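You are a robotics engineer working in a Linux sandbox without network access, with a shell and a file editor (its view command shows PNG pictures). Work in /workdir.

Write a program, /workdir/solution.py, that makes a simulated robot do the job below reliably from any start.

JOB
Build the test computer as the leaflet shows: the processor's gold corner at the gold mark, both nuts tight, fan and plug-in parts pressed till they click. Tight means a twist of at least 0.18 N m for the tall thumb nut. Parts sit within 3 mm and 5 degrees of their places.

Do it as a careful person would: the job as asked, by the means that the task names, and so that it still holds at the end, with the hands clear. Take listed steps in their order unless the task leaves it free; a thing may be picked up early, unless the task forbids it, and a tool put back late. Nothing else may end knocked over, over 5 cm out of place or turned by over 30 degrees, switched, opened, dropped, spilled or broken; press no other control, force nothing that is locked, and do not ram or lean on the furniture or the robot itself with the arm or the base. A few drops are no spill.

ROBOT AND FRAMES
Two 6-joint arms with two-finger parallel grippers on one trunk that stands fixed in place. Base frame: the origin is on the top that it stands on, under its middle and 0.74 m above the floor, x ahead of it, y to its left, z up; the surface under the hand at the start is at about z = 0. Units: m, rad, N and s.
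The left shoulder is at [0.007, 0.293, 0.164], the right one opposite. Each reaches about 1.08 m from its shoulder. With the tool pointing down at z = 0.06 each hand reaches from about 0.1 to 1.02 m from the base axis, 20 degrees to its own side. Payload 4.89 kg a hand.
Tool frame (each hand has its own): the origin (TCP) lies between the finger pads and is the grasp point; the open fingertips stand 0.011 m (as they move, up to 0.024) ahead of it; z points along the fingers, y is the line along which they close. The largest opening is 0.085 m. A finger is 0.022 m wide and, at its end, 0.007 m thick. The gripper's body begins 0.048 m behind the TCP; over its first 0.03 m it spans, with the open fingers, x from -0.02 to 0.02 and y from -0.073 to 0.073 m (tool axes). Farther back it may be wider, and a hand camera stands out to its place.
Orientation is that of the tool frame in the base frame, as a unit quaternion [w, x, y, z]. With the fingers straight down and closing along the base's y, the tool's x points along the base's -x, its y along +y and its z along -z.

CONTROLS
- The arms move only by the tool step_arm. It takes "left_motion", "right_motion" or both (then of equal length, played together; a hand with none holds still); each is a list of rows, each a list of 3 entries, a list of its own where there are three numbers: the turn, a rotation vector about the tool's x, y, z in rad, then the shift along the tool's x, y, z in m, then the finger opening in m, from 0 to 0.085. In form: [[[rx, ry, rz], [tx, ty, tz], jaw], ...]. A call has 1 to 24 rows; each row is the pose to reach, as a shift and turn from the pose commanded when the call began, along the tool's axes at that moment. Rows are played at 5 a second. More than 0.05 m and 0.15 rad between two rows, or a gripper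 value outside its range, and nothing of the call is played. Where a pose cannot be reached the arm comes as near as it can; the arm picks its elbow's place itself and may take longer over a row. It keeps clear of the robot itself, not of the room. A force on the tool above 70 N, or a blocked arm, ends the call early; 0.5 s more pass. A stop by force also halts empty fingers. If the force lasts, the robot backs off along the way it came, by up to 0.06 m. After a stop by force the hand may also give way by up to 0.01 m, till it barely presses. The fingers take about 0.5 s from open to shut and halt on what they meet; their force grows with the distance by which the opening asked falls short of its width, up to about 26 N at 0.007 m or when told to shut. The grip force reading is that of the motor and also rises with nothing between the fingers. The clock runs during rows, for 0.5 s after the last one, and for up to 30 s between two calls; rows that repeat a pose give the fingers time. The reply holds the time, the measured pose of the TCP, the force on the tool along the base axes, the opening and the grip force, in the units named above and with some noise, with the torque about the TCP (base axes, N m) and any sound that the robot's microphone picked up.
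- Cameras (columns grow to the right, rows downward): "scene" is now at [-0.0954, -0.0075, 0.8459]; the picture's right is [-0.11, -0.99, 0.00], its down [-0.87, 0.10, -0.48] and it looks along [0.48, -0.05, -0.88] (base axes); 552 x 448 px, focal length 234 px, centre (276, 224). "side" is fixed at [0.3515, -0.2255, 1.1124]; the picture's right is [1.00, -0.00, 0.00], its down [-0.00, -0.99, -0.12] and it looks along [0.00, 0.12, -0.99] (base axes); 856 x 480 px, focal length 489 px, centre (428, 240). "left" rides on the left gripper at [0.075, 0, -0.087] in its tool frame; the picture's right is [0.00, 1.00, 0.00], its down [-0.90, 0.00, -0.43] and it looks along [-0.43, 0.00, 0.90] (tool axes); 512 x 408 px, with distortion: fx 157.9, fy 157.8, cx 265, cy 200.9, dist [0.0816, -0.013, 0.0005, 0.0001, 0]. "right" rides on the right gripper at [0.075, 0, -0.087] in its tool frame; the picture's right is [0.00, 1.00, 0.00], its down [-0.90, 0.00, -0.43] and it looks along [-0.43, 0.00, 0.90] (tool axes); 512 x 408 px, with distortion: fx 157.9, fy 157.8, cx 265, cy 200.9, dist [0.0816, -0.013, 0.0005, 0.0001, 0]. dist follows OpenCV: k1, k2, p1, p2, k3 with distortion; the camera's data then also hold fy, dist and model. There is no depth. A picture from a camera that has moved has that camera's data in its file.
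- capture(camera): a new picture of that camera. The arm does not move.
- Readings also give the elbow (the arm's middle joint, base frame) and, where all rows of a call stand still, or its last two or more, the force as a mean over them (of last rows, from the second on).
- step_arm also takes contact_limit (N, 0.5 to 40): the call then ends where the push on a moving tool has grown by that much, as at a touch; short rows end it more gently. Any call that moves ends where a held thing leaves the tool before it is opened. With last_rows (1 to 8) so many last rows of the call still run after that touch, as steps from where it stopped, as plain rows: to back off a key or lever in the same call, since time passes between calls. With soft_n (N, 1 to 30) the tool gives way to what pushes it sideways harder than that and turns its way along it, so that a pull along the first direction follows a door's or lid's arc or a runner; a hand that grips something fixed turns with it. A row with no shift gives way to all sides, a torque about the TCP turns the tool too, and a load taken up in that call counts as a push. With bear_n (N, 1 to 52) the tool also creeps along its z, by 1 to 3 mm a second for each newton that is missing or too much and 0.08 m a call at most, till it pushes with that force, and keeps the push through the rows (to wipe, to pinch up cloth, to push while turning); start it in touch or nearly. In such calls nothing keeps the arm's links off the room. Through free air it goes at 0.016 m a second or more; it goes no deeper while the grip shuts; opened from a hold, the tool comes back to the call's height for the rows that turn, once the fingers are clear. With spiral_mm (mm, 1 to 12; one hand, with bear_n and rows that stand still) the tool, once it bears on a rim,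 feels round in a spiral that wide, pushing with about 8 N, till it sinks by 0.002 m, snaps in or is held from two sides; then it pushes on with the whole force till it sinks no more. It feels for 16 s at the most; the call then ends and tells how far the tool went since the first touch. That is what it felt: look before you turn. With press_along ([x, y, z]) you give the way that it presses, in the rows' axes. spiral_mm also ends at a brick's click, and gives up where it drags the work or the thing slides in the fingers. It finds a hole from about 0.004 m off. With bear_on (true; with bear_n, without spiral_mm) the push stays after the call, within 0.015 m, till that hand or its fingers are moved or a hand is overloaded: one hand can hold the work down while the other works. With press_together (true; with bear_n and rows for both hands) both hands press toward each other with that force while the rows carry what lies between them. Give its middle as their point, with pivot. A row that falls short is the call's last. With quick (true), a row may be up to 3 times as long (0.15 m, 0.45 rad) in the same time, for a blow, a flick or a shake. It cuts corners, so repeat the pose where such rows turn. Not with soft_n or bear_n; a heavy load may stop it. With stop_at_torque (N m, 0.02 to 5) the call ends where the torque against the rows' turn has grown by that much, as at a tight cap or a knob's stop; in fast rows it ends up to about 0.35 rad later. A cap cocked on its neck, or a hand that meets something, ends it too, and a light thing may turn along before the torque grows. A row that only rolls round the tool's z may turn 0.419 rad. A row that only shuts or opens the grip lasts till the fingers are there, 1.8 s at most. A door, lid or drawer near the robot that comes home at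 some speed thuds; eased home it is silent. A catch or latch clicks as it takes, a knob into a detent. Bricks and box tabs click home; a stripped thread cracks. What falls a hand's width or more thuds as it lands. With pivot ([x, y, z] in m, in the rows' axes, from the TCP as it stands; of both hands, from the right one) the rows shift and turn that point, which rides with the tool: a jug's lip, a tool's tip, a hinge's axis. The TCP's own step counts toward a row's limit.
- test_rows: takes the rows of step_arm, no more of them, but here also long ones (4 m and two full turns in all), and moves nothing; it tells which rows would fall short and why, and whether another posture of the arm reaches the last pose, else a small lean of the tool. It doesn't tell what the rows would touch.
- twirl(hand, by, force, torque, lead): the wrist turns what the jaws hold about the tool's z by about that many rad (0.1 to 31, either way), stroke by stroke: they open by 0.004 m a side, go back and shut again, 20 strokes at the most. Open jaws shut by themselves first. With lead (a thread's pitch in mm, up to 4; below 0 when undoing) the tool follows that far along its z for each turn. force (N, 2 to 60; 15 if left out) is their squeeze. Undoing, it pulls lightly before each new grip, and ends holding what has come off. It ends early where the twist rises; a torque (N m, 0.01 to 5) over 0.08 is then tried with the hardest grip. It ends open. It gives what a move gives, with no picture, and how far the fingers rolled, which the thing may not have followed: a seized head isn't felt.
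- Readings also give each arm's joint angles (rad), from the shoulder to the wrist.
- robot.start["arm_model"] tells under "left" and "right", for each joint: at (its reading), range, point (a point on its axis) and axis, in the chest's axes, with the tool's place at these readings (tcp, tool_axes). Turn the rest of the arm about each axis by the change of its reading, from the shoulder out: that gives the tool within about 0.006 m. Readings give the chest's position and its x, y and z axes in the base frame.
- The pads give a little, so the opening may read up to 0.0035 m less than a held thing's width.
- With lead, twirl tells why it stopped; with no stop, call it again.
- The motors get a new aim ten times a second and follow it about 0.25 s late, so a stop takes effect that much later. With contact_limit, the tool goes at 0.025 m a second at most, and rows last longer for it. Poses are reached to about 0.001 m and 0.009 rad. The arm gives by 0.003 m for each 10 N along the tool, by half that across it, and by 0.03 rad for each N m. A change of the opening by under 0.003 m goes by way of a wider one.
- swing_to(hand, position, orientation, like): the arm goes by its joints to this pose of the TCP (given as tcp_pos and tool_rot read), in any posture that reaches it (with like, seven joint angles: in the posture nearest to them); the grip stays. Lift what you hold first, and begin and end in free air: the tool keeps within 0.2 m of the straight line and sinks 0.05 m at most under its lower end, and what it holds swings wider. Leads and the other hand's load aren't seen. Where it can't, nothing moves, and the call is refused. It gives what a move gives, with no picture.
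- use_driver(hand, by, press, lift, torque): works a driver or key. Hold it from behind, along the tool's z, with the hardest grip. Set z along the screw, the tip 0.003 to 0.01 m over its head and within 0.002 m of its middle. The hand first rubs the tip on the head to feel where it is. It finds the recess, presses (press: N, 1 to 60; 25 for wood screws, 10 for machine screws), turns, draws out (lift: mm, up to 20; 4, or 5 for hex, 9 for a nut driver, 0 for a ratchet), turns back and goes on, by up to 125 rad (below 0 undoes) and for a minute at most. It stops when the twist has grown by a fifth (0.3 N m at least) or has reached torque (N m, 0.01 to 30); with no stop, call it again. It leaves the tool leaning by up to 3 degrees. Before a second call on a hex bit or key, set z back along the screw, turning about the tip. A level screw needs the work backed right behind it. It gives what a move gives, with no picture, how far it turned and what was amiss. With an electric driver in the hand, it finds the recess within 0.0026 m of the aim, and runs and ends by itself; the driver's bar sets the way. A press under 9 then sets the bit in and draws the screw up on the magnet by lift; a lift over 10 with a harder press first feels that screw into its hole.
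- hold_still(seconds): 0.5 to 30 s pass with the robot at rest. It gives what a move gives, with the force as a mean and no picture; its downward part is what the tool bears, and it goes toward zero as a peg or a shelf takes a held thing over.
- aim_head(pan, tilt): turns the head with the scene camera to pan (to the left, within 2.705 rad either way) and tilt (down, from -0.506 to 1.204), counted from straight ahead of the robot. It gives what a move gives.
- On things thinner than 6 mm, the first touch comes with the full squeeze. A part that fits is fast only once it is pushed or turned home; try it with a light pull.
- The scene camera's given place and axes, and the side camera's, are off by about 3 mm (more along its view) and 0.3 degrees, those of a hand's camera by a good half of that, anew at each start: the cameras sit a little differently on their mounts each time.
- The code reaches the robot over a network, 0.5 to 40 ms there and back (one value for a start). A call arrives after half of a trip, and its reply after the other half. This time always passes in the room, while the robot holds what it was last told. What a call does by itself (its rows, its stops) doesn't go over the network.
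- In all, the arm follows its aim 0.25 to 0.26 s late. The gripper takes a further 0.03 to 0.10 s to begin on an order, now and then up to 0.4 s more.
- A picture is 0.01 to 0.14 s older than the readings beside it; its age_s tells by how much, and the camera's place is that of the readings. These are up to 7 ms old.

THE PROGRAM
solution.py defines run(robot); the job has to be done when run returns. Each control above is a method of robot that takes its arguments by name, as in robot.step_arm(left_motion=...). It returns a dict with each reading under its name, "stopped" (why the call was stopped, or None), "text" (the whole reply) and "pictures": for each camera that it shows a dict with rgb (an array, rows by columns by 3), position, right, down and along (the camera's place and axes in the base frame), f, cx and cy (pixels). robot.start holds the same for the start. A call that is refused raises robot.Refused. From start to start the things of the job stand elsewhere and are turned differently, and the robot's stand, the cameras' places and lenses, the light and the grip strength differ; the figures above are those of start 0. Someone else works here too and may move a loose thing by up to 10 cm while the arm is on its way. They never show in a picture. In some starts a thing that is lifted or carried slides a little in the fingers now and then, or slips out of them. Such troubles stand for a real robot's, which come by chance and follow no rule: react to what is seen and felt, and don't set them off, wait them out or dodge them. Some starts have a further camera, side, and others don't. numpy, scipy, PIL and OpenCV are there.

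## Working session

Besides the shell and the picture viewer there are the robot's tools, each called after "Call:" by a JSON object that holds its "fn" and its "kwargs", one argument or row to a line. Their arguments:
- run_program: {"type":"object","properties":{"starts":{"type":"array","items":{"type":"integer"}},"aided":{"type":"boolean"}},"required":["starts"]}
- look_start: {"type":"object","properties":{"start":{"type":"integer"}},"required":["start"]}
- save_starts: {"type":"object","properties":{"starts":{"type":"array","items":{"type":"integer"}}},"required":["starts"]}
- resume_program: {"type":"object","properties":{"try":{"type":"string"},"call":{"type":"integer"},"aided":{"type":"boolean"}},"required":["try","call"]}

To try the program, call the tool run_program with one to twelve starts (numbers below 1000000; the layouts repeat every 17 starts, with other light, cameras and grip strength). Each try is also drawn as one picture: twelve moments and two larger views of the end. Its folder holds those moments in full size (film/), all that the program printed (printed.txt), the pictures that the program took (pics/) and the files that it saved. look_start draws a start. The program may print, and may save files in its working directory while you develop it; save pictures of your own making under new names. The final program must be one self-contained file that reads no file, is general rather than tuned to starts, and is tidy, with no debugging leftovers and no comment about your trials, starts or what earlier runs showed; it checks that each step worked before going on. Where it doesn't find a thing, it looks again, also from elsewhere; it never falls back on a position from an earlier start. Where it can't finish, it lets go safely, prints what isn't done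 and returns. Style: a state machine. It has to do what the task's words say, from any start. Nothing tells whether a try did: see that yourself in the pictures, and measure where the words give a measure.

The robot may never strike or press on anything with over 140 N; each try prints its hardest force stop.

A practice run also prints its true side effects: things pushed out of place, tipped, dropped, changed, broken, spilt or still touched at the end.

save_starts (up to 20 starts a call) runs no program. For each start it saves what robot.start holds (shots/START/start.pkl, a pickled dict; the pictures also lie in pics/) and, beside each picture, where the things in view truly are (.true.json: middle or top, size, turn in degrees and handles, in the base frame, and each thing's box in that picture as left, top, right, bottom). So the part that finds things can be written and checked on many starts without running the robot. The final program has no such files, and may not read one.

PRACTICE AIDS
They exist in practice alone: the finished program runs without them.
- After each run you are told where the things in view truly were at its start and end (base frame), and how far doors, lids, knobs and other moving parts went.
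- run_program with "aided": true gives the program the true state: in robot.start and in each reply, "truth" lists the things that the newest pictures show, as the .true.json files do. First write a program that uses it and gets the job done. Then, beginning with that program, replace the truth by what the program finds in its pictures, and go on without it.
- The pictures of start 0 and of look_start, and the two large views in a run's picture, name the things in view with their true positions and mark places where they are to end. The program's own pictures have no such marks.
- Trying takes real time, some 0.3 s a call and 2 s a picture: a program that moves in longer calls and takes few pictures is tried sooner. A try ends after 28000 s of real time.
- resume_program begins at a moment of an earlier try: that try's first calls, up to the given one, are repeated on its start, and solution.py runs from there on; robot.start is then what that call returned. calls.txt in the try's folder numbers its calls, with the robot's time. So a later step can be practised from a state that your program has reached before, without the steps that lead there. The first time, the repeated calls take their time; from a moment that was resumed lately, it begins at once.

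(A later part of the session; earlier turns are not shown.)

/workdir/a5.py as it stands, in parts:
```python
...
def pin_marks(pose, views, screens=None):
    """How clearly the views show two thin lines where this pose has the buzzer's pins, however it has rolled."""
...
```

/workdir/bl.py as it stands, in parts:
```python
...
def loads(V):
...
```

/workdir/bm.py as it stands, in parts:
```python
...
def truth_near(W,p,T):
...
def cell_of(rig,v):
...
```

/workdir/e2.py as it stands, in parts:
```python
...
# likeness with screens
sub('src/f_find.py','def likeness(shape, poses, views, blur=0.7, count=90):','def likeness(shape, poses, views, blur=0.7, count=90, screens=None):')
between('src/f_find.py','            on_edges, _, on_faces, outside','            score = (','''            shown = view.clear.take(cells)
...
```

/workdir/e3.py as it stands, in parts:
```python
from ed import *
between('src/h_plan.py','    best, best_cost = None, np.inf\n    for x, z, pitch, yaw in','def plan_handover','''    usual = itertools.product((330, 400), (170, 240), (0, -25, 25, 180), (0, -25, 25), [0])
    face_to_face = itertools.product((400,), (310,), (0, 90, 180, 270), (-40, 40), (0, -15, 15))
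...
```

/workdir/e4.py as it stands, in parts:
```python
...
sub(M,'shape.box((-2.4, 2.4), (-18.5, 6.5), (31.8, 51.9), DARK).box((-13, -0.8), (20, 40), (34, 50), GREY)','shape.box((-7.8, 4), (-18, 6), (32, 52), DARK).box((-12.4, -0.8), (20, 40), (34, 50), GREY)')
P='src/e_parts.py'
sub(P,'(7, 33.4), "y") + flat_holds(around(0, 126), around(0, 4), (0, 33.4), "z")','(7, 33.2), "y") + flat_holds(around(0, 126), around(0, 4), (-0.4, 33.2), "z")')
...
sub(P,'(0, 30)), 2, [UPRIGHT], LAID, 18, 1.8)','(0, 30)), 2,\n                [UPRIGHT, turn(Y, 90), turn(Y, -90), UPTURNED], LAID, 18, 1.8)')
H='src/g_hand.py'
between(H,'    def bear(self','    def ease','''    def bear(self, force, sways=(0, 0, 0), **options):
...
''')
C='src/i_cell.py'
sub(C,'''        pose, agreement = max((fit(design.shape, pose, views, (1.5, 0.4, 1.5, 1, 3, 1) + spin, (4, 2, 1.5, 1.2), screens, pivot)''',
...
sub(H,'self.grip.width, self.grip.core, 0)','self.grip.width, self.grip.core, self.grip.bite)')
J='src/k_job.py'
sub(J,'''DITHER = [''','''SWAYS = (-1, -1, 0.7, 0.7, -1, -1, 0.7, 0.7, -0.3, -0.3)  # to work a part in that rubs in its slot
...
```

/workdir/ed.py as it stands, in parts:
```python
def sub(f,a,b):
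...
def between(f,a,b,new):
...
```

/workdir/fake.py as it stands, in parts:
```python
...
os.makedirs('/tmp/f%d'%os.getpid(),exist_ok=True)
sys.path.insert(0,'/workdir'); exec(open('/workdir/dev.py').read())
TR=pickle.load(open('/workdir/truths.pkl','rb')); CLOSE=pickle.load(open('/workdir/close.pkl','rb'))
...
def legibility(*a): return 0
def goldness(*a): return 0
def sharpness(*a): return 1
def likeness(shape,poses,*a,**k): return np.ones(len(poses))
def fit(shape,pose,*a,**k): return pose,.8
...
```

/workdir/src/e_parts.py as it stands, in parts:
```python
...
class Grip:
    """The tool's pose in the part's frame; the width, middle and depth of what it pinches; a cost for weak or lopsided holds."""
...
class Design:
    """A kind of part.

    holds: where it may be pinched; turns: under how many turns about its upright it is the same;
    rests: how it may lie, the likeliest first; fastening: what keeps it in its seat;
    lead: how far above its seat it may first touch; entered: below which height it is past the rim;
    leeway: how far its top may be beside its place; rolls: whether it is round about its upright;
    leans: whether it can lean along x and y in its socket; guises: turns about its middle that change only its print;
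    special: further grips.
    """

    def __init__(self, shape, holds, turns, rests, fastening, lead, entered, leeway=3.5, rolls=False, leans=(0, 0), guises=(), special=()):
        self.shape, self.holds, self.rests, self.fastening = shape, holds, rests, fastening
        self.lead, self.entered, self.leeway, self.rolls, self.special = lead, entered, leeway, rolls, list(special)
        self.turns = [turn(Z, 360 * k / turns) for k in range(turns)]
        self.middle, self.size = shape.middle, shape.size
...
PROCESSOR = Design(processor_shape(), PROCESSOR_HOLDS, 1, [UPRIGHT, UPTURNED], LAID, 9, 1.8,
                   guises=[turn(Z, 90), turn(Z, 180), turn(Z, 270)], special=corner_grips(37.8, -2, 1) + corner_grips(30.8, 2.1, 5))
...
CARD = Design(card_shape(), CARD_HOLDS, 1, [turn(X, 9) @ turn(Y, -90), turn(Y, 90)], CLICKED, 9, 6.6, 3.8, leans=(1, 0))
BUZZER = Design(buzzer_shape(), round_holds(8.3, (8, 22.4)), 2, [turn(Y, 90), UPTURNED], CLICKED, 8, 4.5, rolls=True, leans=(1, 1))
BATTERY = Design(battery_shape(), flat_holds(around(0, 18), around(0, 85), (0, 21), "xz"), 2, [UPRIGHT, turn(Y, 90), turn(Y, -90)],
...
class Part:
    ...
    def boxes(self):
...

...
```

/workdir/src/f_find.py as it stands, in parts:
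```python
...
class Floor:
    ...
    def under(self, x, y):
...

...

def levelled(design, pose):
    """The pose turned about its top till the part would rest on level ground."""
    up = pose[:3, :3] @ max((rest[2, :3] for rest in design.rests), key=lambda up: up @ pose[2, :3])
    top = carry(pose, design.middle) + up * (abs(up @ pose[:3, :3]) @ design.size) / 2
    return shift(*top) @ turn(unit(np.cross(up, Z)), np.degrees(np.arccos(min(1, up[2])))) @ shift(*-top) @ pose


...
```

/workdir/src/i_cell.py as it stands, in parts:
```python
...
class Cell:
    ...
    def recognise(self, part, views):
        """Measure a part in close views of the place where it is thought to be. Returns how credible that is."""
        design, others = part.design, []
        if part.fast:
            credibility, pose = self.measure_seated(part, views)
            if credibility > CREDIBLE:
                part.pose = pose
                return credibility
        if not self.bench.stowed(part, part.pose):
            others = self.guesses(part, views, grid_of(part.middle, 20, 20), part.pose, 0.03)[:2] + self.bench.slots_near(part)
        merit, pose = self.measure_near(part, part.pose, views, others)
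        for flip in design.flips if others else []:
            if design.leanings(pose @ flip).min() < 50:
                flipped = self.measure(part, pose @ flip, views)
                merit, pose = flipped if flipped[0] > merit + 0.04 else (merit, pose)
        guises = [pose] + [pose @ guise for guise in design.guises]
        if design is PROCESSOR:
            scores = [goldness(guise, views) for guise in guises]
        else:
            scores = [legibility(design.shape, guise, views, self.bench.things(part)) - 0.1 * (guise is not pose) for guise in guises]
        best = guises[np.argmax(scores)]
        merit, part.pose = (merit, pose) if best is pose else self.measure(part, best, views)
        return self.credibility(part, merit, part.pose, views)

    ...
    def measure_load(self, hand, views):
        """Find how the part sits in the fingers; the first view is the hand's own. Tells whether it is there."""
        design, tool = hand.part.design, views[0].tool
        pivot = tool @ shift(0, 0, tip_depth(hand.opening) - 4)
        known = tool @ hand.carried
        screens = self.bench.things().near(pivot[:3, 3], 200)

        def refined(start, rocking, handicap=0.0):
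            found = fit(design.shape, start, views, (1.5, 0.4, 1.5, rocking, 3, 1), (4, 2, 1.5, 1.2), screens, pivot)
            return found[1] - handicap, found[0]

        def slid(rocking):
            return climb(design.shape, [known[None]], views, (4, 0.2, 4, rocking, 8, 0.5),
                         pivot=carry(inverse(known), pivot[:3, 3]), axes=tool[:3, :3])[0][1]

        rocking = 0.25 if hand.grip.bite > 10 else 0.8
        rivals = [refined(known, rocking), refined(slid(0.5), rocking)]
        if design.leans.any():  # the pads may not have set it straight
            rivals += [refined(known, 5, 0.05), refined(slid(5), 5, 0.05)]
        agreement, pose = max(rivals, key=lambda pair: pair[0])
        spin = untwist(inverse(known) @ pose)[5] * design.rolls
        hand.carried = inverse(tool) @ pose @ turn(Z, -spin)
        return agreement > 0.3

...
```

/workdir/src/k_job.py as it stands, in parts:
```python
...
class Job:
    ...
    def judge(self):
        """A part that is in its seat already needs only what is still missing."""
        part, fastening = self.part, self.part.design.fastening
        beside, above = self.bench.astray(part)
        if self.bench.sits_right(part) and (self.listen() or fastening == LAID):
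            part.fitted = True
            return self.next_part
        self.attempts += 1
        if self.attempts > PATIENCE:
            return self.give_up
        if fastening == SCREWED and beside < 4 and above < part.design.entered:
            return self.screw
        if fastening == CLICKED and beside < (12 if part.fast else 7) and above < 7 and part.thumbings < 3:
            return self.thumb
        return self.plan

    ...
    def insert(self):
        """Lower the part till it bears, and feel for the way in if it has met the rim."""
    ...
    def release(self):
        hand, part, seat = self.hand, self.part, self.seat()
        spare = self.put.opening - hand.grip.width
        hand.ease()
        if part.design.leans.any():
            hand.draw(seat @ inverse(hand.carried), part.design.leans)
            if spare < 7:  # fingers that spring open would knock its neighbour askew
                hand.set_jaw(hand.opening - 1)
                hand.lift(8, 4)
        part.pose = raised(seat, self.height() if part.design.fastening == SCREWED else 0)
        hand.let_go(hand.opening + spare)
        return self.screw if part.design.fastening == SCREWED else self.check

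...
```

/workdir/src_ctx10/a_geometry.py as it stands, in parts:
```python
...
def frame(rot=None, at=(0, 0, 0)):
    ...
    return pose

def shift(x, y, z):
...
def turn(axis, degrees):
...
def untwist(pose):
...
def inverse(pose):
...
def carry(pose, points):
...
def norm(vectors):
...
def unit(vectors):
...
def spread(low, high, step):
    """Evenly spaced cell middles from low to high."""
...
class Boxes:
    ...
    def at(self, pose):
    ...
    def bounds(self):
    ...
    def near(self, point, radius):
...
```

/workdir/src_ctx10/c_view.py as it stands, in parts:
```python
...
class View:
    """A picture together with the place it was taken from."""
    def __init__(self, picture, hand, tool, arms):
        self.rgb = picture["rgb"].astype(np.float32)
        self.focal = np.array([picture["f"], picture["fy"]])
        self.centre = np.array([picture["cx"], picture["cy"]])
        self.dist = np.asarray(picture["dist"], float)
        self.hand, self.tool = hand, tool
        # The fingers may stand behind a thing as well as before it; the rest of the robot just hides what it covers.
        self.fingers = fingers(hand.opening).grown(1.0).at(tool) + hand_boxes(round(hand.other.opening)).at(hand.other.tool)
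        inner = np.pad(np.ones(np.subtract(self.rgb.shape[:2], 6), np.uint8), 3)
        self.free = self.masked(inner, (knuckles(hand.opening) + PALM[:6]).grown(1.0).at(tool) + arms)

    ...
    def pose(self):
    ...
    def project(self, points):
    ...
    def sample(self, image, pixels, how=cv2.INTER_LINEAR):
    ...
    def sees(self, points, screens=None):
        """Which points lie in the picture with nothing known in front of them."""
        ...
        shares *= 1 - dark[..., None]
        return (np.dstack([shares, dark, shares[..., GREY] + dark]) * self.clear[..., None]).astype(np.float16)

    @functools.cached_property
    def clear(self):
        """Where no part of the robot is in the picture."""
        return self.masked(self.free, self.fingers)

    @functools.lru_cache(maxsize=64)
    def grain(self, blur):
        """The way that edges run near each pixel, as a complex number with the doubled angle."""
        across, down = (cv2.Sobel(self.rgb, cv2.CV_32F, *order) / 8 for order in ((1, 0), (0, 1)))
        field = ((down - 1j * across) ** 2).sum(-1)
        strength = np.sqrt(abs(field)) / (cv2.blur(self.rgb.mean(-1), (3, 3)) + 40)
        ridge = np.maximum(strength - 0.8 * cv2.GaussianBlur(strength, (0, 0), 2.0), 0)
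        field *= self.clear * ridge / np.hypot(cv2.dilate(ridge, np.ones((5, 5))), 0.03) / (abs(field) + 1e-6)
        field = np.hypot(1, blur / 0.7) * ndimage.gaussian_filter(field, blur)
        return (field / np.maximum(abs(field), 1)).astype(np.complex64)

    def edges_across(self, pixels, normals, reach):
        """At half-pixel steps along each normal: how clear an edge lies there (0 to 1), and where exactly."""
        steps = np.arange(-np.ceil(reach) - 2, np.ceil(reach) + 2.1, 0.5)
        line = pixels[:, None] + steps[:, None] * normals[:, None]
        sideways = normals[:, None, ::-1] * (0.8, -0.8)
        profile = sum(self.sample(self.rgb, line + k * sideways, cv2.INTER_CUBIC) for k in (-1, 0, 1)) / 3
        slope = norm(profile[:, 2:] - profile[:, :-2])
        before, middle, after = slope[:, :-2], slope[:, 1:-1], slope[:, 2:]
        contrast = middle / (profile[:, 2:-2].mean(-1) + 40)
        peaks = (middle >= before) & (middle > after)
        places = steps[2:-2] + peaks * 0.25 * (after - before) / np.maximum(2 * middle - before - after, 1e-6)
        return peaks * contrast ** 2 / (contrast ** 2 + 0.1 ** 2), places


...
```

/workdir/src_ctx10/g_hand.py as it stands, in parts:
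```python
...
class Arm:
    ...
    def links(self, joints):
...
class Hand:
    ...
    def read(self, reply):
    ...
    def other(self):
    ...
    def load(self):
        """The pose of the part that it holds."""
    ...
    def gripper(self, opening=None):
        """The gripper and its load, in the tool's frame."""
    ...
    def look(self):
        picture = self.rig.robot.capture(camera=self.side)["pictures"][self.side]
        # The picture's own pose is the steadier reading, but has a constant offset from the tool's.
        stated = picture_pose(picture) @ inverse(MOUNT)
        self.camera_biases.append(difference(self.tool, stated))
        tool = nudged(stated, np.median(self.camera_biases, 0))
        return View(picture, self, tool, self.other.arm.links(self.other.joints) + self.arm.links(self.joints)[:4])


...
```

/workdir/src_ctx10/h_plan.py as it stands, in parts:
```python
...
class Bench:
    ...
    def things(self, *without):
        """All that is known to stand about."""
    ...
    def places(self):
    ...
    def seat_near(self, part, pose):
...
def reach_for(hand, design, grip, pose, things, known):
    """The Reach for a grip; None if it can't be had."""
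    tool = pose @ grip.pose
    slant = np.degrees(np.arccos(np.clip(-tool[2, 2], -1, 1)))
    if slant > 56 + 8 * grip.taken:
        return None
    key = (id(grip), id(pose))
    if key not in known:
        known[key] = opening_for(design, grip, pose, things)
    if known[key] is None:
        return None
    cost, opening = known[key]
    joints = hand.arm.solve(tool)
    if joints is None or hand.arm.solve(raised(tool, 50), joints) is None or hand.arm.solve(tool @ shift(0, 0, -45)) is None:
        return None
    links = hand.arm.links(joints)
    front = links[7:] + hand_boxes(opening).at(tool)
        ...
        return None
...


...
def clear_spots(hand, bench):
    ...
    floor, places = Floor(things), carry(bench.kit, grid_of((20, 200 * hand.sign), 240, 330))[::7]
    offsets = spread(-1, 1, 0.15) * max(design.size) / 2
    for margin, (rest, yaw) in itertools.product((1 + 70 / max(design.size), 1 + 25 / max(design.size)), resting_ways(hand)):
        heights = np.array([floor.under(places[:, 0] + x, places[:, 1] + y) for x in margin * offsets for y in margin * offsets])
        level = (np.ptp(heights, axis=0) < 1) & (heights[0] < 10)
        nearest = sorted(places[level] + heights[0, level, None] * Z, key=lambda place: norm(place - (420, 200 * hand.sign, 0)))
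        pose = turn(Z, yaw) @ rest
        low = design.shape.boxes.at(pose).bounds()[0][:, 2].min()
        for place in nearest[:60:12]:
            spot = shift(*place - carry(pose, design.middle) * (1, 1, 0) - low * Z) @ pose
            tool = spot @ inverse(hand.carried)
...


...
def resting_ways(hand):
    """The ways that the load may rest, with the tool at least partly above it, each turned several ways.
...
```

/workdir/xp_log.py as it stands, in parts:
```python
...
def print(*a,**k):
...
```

```bash
cd /workdir && cp -r src src_ctx11 && cat > /tmp/e.py <<'E'
import sys; sys.path.insert(0,'/workdir')
from ed import *
# 7 grain cache
sub('src/c_view.py','''        self.hand, self.tool = hand, tool
''','''        self.hand, self.tool = hand, tool
        self.grains = {}
''')
between('src/c_view.py','    @functools.lru_cache(maxsize=64)\n','    def edges_across','''    def grain(self, blur):
        """The way that edges run near each pixel, as a complex number with the doubled angle."""
        if blur not in self.grains:
            across, down = (cv2.Sobel(self.rgb, cv2.CV_32F, *order) / 8 for order in ((1, 0), (0, 1)))
            field = ((down - 1j * across) ** 2).sum(-1)
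            strength = np.sqrt(abs(field)) / (cv2.blur(self.rgb.mean(-1), (3, 3)) + 40)
            ridge = np.maximum(strength - 0.8 * cv2.GaussianBlur(strength, (0, 0), 2.0), 0)
            field *= self.clear * ridge / np.hypot(cv2.dilate(ridge, np.ones((5, 5))), 0.03) / (abs(field) + 1e-6)
            field = np.hypot(1, blur / 0.7) * ndimage.gaussian_filter(field, blur)
            self.grains[blur] = (field / np.maximum(abs(field), 1)).astype(np.complex64)
        return self.grains[blur]

''')
# 1 pins
sub('src/f_find.py','''def levelled(design, pose):''','''def pin_marks(pose, views, screens):
    """From 0 to 1, how clearly the views show two thin lines where this pose has the buzzer's pins, however it has rolled."""
    angles = np.radians(np.arange(0, 360, 10))
    points = carry(pose, [(3.9 * np.cos(angle), 3.9 * np.sin(angle), z) for angle in angles for z in range(2, 7)])
    marks = 0
    for view in views:
        pixels = view.project(points)
        across = view.project(points + unit(np.cross(pose[:3, 2], points - view.eye))) - pixels
        lines = view.sample(view.rgb, pixels[:, None] + across[:, None] * np.arange(-3, 3.1, 0.5)[:, None], cv2.INTER_CUBIC)
        left, middle, right = lines[:, :5], lines[:, 4:9], lines[:, 8:]
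        ridge = np.sqrt(np.maximum(((middle - left) * (middle - right)).mean(-1), 0)) / (middle.mean(-1) + 40)
        seen = view.sees(points, BUZZER.shape.boxes[:1].at(pose) + screens)
        marks += np.where(seen[:, None], np.minimum(ridge / 0.12, 1), 0.3).reshape(len(angles), 5, 5).mean(1).max(1)
    return marks.reshape(2, -1).min(0).max() / len(views)


def levelled(design, pose):''')
sub('src/e_parts.py','''CLICKED, 8, 4.5, rolls=True, leans=(1, 1))''','''CLICKED, 8, 4.5, rolls=True, leans=(1, 1),
                guises=[shift(0, 0, 7.6) @ turn(X, 180)])''')
sub('src/e_parts.py','''guises: turns about its middle that change only its print;''','''guises: turns about its middle that hardly change its looks;''')
sub('src/i_cell.py','''        guises = [pose] + [pose @ guise for guise in design.guises]
        if design is PROCESSOR:
            scores = [goldness(guise, views) for guise in guises]
        else:
            scores = [legibility(design.shape, guise, views, self.bench.things(part)) - 0.1 * (guise is not pose) for guise in guises]
''','''        guises, screens = [pose] + [pose @ guise for guise in design.guises], self.bench.things(part)
        if design is PROCESSOR:
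            scores = [goldness(guise, views) for guise in guises]
        elif design is BUZZER and abs(pose[2, 2]) < 0.6:
            scores = [pin_marks(guise, views, screens) - 0.1 * (guise is not pose) for guise in guises]
        else:
            scores = [legibility(design.shape, guise, views, screens) - 0.1 * (guise is not pose) for guise in guises]
''')
# 2 mask
sub('src/g_hand.py','''        return View(picture, self, tool, self.other.arm.links(self.other.joints) + self.arm.links(self.joints)[:4])
''','''        arms = self.other.arm.links(self.other.joints) + self.arm.links(self.joints)[:4]
        if self.other.part:  # links that are well behind the other hand's load don't hide it
            eye = carry(tool, self.mount[:3, 3])
            arms = arms.near(eye, norm(self.other.load[:3, 3] - eye) + 60)
        return View(picture, self, tool, arms)
''')
# 3 clear spots
sub('src/h_plan.py','''    for margin, (rest, yaw) in itertools.product((1 + 70 / max(design.size), 1 + 25 / max(design.size)), resting_ways(hand)):
        heights = np.array([floor.under(places[:, 0] + x, places[:, 1] + y) for x in margin * offsets for y in margin * offsets])
''','''    for (margin, drop), (rest, yaw) in itertools.product(((35, 0), (12, 0), (35, 25)), resting_ways(hand)):
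        offsets = spread(-1, 1, 0.15) * (max(design.size) / 2 + margin)
        heights = np.array([floor.under(places[:, 0] + x, places[:, 1] + y) for x in offsets for y in offsets])
''')
sub('src/h_plan.py','''    offsets = spread(-1, 1, 0.15) * max(design.size) / 2
''','')
sub('src/h_plan.py','''        low = design.shape.boxes.at(pose).bounds()[0][:, 2].min()
        for place''','''        low = design.shape.boxes.at(pose).bounds()[0][:, 2].min()
        low = max(low - drop, hand.gripper().at(pose @ inverse(hand.carried)).bounds()[0][:, 2].min())  # the fingers may land first
        for place''')
# 4 slant
sub('src/h_plan.py','''    if slant > 56 + 8 * grip.taken:
''','''    steepest = 26 if design is BUZZER and pose[2, 2] > 0.9 else 56  # its pins are brought round by turning the wrist
    if slant > steepest + 8 * grip.taken:
''')
sub('src/k_job.py','''            if spare < 7:  # fingers''','''            if spare < 7 and not part.design.rolls:  # fingers''')
# 5
sub('src/k_job.py','''            part.fitted = True
            return self.next_part
        self.attempts''','''            return self.tick_off
        self.attempts''')
sub('src/k_job.py','''        part.fitted = True
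        part.pose = self.bench.seat_near(part, part.pose)
        return self.next_part
''','''        return self.tick_off

    def tick_off(self):
        self.part.fitted = True
        self.part.pose = self.bench.seat_near(self.part, self.part.pose)
        return self.next_part
''')
# 6
sub('src/i_cell.py','''            rivals += [refined(known, 5, 0.05), refined(slid(5), 5, 0.05)]
''','''            rivals += [refined(known, 5, 0.05), refined(slid(5), 5, 0.05)]
        if design.leans.sum() == 1:
            hinge, axis = frame(known[:3, :3], pivot[:3, 3]), np.cross(design.leans, Z)
            rivals += [refined(hinge @ turn(axis, roll) @ inverse(hinge) @ known, rocking, 0.035) for roll in (-7, -3.5, 3.5, 7)]
''')
sub('fake.py','def sharpness(*a): return 1','def sharpness(*a): return 1\ndef pin_marks(*a): return 0')
E
python3 /tmp/e.py && sh mk.sh && cat bl.py && ls runs | tr '\n' ' '
```

```text
"""in-hand measurement, tight against loose rocking"""
exec(open('/workdir/bm.py').read().split("if __name__")[0])
def loads(V):
    for a,b in zip(V,V[1:]):
        if a.tag==b.tag and a.tag.split()[0] in('aim','push_home','hand_over') and a.hand is not b.hand and a.log['hands'][a.hand.side]['part'] and b.log['n']==a.log['n']+1: yield [a,b]
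if __name__=='__main__':
 for run in sys.argv[1:]:
  V,rig,d=load(run)
  for views in loads(V):
    if not any(k in views[0].tag for k in('memory','card','disk')): continue
    cell=cell_of(rig,views[0]); s=views[0].log['hands'][views[0].hand.side]; p=next(p for p in cell.bench.parts if p.name==s['part']); design=p.design
    tool=views[0].tool; pivot=tool@shift(0,0,tip_depth(s['opening'])-4); known=tool@s['carried']; screens=cell.bench.things().near(pivot[:3,3],200); out=[]
    for rock in (.25,5):
        slid=climb(design.shape,[known[None]],views,(4,.2,4,max(.5,rock),8,.5),pivot=carry(inverse(known),pivot[:3,3]),axes=tool[:3,:3])[0][1]
        pose,ag=max((fit(design.shape,pose,views,(1.5,.4,1.5,rock,3,1),(4,2,1.5,1.2),screens,pivot) for pose in (known,slid)),key=lambda p:p[1])
        dist,t=truth_near(views,p,pose)
        out.append('ag %.2f lk %.2f roll %4.1f e%s'%(ag,likeness(design.shape,pose[None],views,screens=screens)[0],untwist(inverse(pivot)@pose@inverse(known)@pivot)[3],(carry(pose,design.middle)-np.array(t['centre'])*1e3).round(1) if t else ''))
    tw=''
    if 'memory' in p.name:
        f=pose@shift(0,0,19.5)@turn(Y,180)@shift(0,0,-19.5); tw='twin %.2f'%likeness(design.shape,f[None],views,screens=screens)[0]
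    print(run[:11],views[0].log['n'],views[0].tag[:4],p.name[:3],*out,'t',t and t['tilt'],tw,flush=True)
002_start0 003_start0 004_start0 005_start0 005_start1 005_start2 005_start3 005_start4 005_start5 006_start0 006_start10 006_start11 006_start13 006_start14 006_start15 006_start2 006_start5 006_start6 006_start7 007_start0 007_start13 007_start5 007_start7 008_start0 009_start0 010_start0 010_start13 010_start5 010_start7 011_start0 012_start0 012_start10 012_start13 012_start6 013_start10 013_start13 013_start2 013_start6 014_start6 015_start6 016_start2 017_start10 017_start13 017_start2 017_start6 018_start10 018_start13 018_start2 018_start6 019_start1 019_start3 019_start4 019_start8 020_start1 020_start12 020_start4 020_start9 021_start11 021_start14 021_start15 021_start16 021_start2 021_start4 021_start5 021_start7 bz_013_start10 bz_013_start13 bz_013_start2 bz_013_start6 bz_017_start10 bz_018_start10 bz_018_start2 bz_018_start6 bz_019_start3 bz_019_start8 bz_020_start1 bz_020_start12 bz_020_start9 bz_021_start11 bz_021_start14 bz_021_start2 bz_021_start4 bz_021_start7 
```

```bash
cd /workdir && cat dev.py devfn.py | head -90; sed -n 1,30p bm.py
```

```text
import glob,pickle,json,time,sys
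exec(''.join(open(f).read() for f in sorted(glob.glob('/workdir/src/[a-z]_*.py'))))
from tools import grid,gam,save,truth
np.set_printoptions(precision=2,suppress=True,linewidth=170)
class Fake: pass
def rig_of(s):
    r=Fake(); r.start=pickle.load(open(f'/workdir/shots/{s%17}/start.pkl','rb')); return Rig(r)
exec(open('/workdir/devfn.py').read())
exec(open('/workdir/xp_truth.py').read())

def zoom(v,P,half,size,things=(),g=.7,screens=None,boxes=None):
    P=np.array(P,float); d=unit(P-v.eye); dist=norm(P-v.eye); up=v.pose[:3,1]
    r=unit(np.cross(up,d)); dn=np.cross(d,r)
    t=(np.arange(size)+.5)/size*2*half-half; U,V=np.meshgrid(t,t)
    im=gam(np.clip(v.sample(v.rgb,v.project(P+U[...,None]*r+V[...,None]*dn),cv2.INTER_CUBIC),0,255),g).copy()
    def put(Q,col):
        Q=Q-v.eye; s=dist/np.maximum(Q@d,1e-3)
        for a,b in zip((Q@r*s+half)/(2*half)*size,(Q@dn*s+half)/(2*half)*size):
            if 0<=a<size and 0<=b<size: im[int(b),int(a)]=col
    for sh,T in things:
        e=sh.edges_from(carry(inverse(T),v.eye)); e=e[v.sees(carry(T,e[:,:3]),screens)]
        for k in (-.3,-.15,0,.15,.3): put(carry(T,e[:,:3]+k*e[:,3:6]),(255,0,255))
    if boxes is not None: put(wire(boxes),(255,255,0))
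    return im
def label(im,t):
    cv2.putText(im,t,(3,14),0,.45,(0,0,0),3); cv2.putText(im,t,(3,14),0,.45,(255,255,0),1); return im
def wire(B,n=40):
    out=[]
    for T,h in zip(B.poses,B.halves):
        for k in range(3):
            for a,b in itertools.product((-1,1),repeat=2):
                p=np.zeros((n,3)); p[:,k]=np.linspace(-1,1,n); p[:,k-1]=a; p[:,k-2]=b; out.append(carry(T,p*h))
    return np.vstack(out)
def fitdims(views,make,x0,T,slack=2.,reaches=(2,1.5,1.2,1.2),screens=None):
    x=np.array(x0,float); slack=np.broadcast_to(slack,x.shape)
    for reach in reaches:
        sh=make(*x); D=[]
        for k in range(len(x)):
            for h in (1e-3,-1e-3):
                s2=make(*(x+h*np.eye(len(x))[k]))
                if s2.edges.shape==sh.edges.shape: break
            D.append((s2.edges[:,:3]-sh.edges[:,:3])/h)
        D=np.array(D); idx={tuple(p):i for i,p in enumerate(sh.edges[:,:3])}
        J=[];E=[];W=[]
        for n_,v in enumerate(views):
            Tv=T[n_] if isinstance(T,list) else T
            pts,found,nrm,ln,cl,off=match_edges(v,sh,Tv,reach,screens)
            if not len(pts): continue
            ii=[idx[tuple(p)] for p in pts]; p0=v.project(carry(Tv,pts))
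            J.append(np.array([((v.project(carry(Tv,pts+.01*d[ii]))-p0)*nrm).sum(1)/.01 for d in D]).T); E.append(-off); W.append(ln*cl)
        J,E,W=np.vstack(J),np.concatenate(E),np.concatenate(W); dx=0*x
        for wd in (reach,.5*reach,.35*reach,.3*reach):
            w=W/(1+((E+J@dx)/wd)**2)**2; N=J.T@(J*w[:,None])+np.diag(1/slack**2); dx=-np.linalg.solve(N,J.T@(E*w)+(x-x0)/slack**2)
        x=x+dx
    return x,float(np.round(np.median(abs(E+J@dx)),2))
def posed(sh,T):
    s=Shape(); s.boxes=sh.boxes.at(T); e=sh.edges.copy(); e[:,:3]=carry(T,e[:,:3])
    for k in (3,6,9): e[:,k:k+3]=e[:,k:k+3]@T[:3,:3].T
    s.edges=e; return s
def fitboth(views,make,x0,T0,slack=1.5,reaches=(3,2.5,2,1.5,1.2,1.2),ps=(3,3,3,5,5,5),screens=None):
    n=len(x0); x,e=fitdims(views,lambda *x: posed(make(*x[:n]),nudged(T0,x[n:])),list(x0)+[0]*6,SAME,np.r_[np.broadcast_to(slack,n),ps],reaches,screens)
    return x[:n],nudged(T0,x[n:]),e
def load(run):
    """views of a logged run, with the final calibration"""
    d=pickle.load(open(glob.glob(f'/workdir/runs/{run}/log.pkl')[0],'rb')); r=Fake(); r.start=d['start']; rig=Rig(r); V=[]
    for l in d['log']:
        for h in rig.hands:
            s=l['hands'][h.side]; h.tool=h.aim=s['tool']; h.opening=s['opening']; h.joints=s['joints']; h.mount=d['mounts'][h.side]
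        h=getattr(rig,l['side']); v=View(l['picture'],h,l['tool'],h.other.arm.links(h.other.joints)+h.arm.links(h.joints)[:4]); v.tag=l['tag']; v.log=l; V.append(v)
    for v in V[1::-1]: v.hand.white=v.grey()
    return V,rig,d
def bench_of(v):
    b=Bench(); s=v.log['bench']; b.kit,b.board,b.leaflet=s['kit'],s['board'],s['leaflet']
    for p,T,f in zip(b.parts,s['poses'],s['fitted']): p.pose=T; p.fitted=f
    return b
PAL=np.array([(0,200,0),(255,0,0),(0,0,255),(0,255,255),(255,128,0),(255,255,0),(255,150,200),(90,110,160),(200,200,200),(0,0,0)],np.float32)
def feat(v,blur=.9):
    g=v.grain(blur); hsv=np.dstack([(np.angle(g)%(2*np.pi))/2/np.pi*180,np.full(g.shape,255),abs(g)*255]).astype(np.uint8)
    return np.hstack([v.rgb.astype(np.uint8),(v.colours[...,:10].astype(np.float32)@PAL).astype(np.uint8),cv2.cvtColor(hsv,cv2.COLOR_HSV2RGB)])
def bestview(W,P,k=0): return sorted([v for v in W if v.sees(np.array([P]))[0]] or W,key=lambda v:norm(v.eye-P))[k]
def rect(v,T,o,u,w,us,ws,s=5,step=10):
    U,W=np.meshgrid(np.arange(us[0],us[1],1/s),np.arange(ws[1],ws[0],-1/s))
    P=np.array(o,float)+U[...,None]*np.array(u)+W[...,None]*np.array(w)
    im=gam(np.clip(v.sample(v.rgb,v.project(carry(T,P)),cv2.INTER_CUBIC),0,255),.7).copy()
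    for a in range(int(np.ceil(us[0]/step))*step,int(us[1]),step):
        for b in range(int(np.ceil(ws[0]/step))*step,int(ws[1]),step):
            cv2.circle(im,(int((a-us[0])*s),int((ws[1]-b)*s)),2 if a==0 or b==0 else 1,(255,255,0),-1)
    return im
def pose_in(v,name):
    b=bench_of(v); p=next(p for p in b.parts if p.name==name)
"""collect true and phantom recognitions from logged runs"""
exec(open('/workdir/dev.py').read())
NAMES={'processor':'salvaged processor','copper block':'copper block','cooler':'finned cooler','nut':'tall thumb nut','fan':'cooling fan','memory module':'memory module','network card':'network card','buzzer':'buzzer','battery':'backup battery','disk drive':'disk drive'}
def tname(p): return NAMES[p.name.rstrip(' 1234')]
def truth_near(W,p,T):
    m=carry(T,p.design.middle); ts=[t for v in W for t in v.log['truth'] or [] if t['name']==tname(p)]
    return min([(norm(np.array(t['centre'])*1e3-m),k,t) for k,t in enumerate(ts)],default=(999,0,None))[::2]
def pairs(V):
    out=[]
    for a,b in zip(V,V[1:]):
        if a.tag==b.tag and a.tag.startswith('inspect') and not (out and out[-1][1] is a): out.append((a,b))
    return out
def cell_of(rig,v):
    cell=Cell.__new__(Cell); cell.rig=rig; cell.hands=rig.hands; cell.bench=bench_of(v); cell.first_views=[]; return cell
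if __name__=='__main__':
  for run in sys.argv[1:]:
    V,rig,d=load(run); out=[]; seen=[]
    for W in pairs(V):
        W=list(W); cell=cell_of(rig,W[0]); p=next(p for p in cell.bench.parts if p.name==W[0].tag[8:]); here=p.middle
        others=[] if cell.bench.stowed(p,p.pose) else cell.guesses(p,W,grid_of(p.middle,20,20),.03,False)[:2]
        m,T=cell.measure_near(p,p.pose,W,others); dist,t=truth_near(W,p,T)
        out.append((W[0].log['n'],cell.bench.parts.index(p),T,m,dist,t))
        if all(norm(here-s)>25 for s in seen):
            seen.append(here)
            for k in CHANCE.choice((0,1,2,3,5,6,7,10,11,12,13),3,replace=False):
                cell=cell_of(rig,W[0]); q=cell.bench.parts[k]
                if q.pose is not None and norm(q.middle-here)<130 or q.design is p.design: continue
                q.pose=None; q.fitted=False
                for G in cell.guesses(q,W,grid_of(here,55,55),.05,False)[:1]:
                    m,T=cell.measure_near(q,G,W); dist,t=truth_near(W,q,T); out.append((W[0].log['n'],k,T,m,dist,t))
```

```bash
cd /workdir && cat > a7.py <<'E'
exec(open('/workdir/bl.py').read().split("if __name__=='__main__':\n for run")[0])
for run in sys.argv[1:]:
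  V,rig,d=load(run); out=[]
  for views in loads(V):
    if not views[0].tag.startswith(('aim memory','aim network')): continue
    cell=cell_of(rig,views[0]); h=views[0].hand; s=views[0].log['hands'][h.side]; p=next(p for p in cell.bench.parts if p.name==s['part'])
    h.part=p; h.carried=s['carried']; h.opening=s['opening']; h.grip=Grip(None,0,0,8); known=views[0].tool@h.carried
    cell.measure_load(h,views); pose=views[0].tool@h.carried
    dist,t=truth_near(views,p,pose)
    ax=0 if 'memory' in p.name else 1
    out.append('%s r%.1f e%.1f t%s'%(p.name[-1],untwist(inverse(known)@pose)[3+ax],(carry(pose,p.design.middle)-np.array(t['centre'])*1e3)[1-ax] if t else 99,t and t['tilt']))
  print(run,' | '.join(out),flush=True)
E
export OMP_NUM_THREADS=1 OPENBLAS_NUM_THREADS=1; (timeout 500 python3 a7.py 021_start14 021_start2 021_start4 021_start7 021_start11 > /tmp/o1 2>&1 &  timeout 500 python3 a7.py 020_start1 020_start9 020_start12 019_start3 019_start8 018_start10 018_start13 > /tmp/o2 2>&1; wait); cat /tmp/o1 /tmp/o2
```

```text
021_start14 1 r-0.6 e0.1 t0 | 2 r0.5 e0.6 t0 | 3 r-3.9 e0.1 t3 | 3 r2.3 e1.2 t0 | 3 r-0.9 e0.9 t2 | 3 r1.9 e0.7 t1 | 3 r-0.4 e0.7 t2 | 4 r-7.6 e-0.1 t6 | 4 r-0.4 e3.2 t8 | 4 r-0.6 e2.4 t8 | 4 r1.4 e1.4 t5 | 4 r-6.9 e-0.2 t5 | 4 r-2.6 e0.1 t3 | 4 r-0.6 e-0.0 t0 | d r-0.5 e0.5 t4
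021_start2 1 r-0.1 e0.3 t2 | 2 r0.2 e0.7 t3 | 3 r0.5 e0.3 t1 | 4 r-0.8 e-0.0 t1 | d r0.2 e-0.1 t0
021_start4 1 r-0.4 e0.2 t0 | 2 r-4.4 e0.2 t5 | 3 r-0.3 e0.5 t1 | 3 r0.4 e0.5 t0 | 3 r1.1 e0.2 t1 | 4 r-4.4 e-0.6 t4 | 4 r-1.1 e0.3 t2 | d r0.2 e0.1 t0
021_start7 1 r-0.7 e0.4 t0 | 2 r-2.6 e0.6 t2 | 2 r1.7 e1.0 t3 | 3 r-1.9 e0.2 t3 | 4 r-1.0 e0.6 t1 | d r0.0 e0.7 t0
021_start11 1 r-0.5 e-0.4 t0 | 2 r-0.5 e0.4 t0 | 3 r-3.0 e0.5 t3 | 4 r0.2 e0.7 t2 | d r-0.6 e0.2 t0
020_start1 1 r-0.0 e0.1 t4 | 2 r-1.2 e0.5 t1 | 3 r6.4 e2.2 t3 | 4 r0.6 e-0.2 t5 | d r0.0 e0.4 t0
020_start9 1 r-0.3 e0.3 t0 | 2 r-4.3 e0.4 t4 | 3 r-1.7 e0.0 t2 | 3 r0.7 e-0.1 t1 | 4 r-0.1 e0.9 t0 | d r-0.1 e0.4 t1
020_start12 1 r-1.4 e0.2 t1 | 2 r-1.7 e0.3 t2 | 3 r-0.2 e0.6 t3 | 4 r-0.7 e-0.5 t0 | d r0.6 e0.7 t0
019_start3 1 r-0.3 e0.4 t0 | 1 r0.8 e0.3 t0 | 2 r-1.7 e0.4 t2 | 3 r-2.0 e0.2 t1 | 3 r1.5 e1.0 t2 | 4 r-2.9 e0.5 t2 | d r0.1 e0.4 t0
019_start8 1 r-0.4 e0.5 t0 | 2 r-0.4 e0.8 t0 | 3 r-3.1 e-0.1 t3 | 4 r-0.2 e-0.4 t2 | 4 r0.8 e0.4 t2 | d r-0.3 e0.7 t0
018_start10 1 r-0.4 e0.2 t0 | 1 r0.4 e-0.2 t1 | 1 r0.1 e-0.6 t2 | 1 r0.3 e-0.1 t1 | 2 r-2.1 e0.4 t2 | 3 r-0.4 e0.5 t3 | 4 r1.0 e0.3 t0 | d r0.1 e0.5 t0
018_start13 1 r0.8 e0.1 t1 | 2 r-0.7 e0.6 t1 | 3 r-0.2 e-0.2 t0 | 4 r-1.7 e0.3 t3
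```

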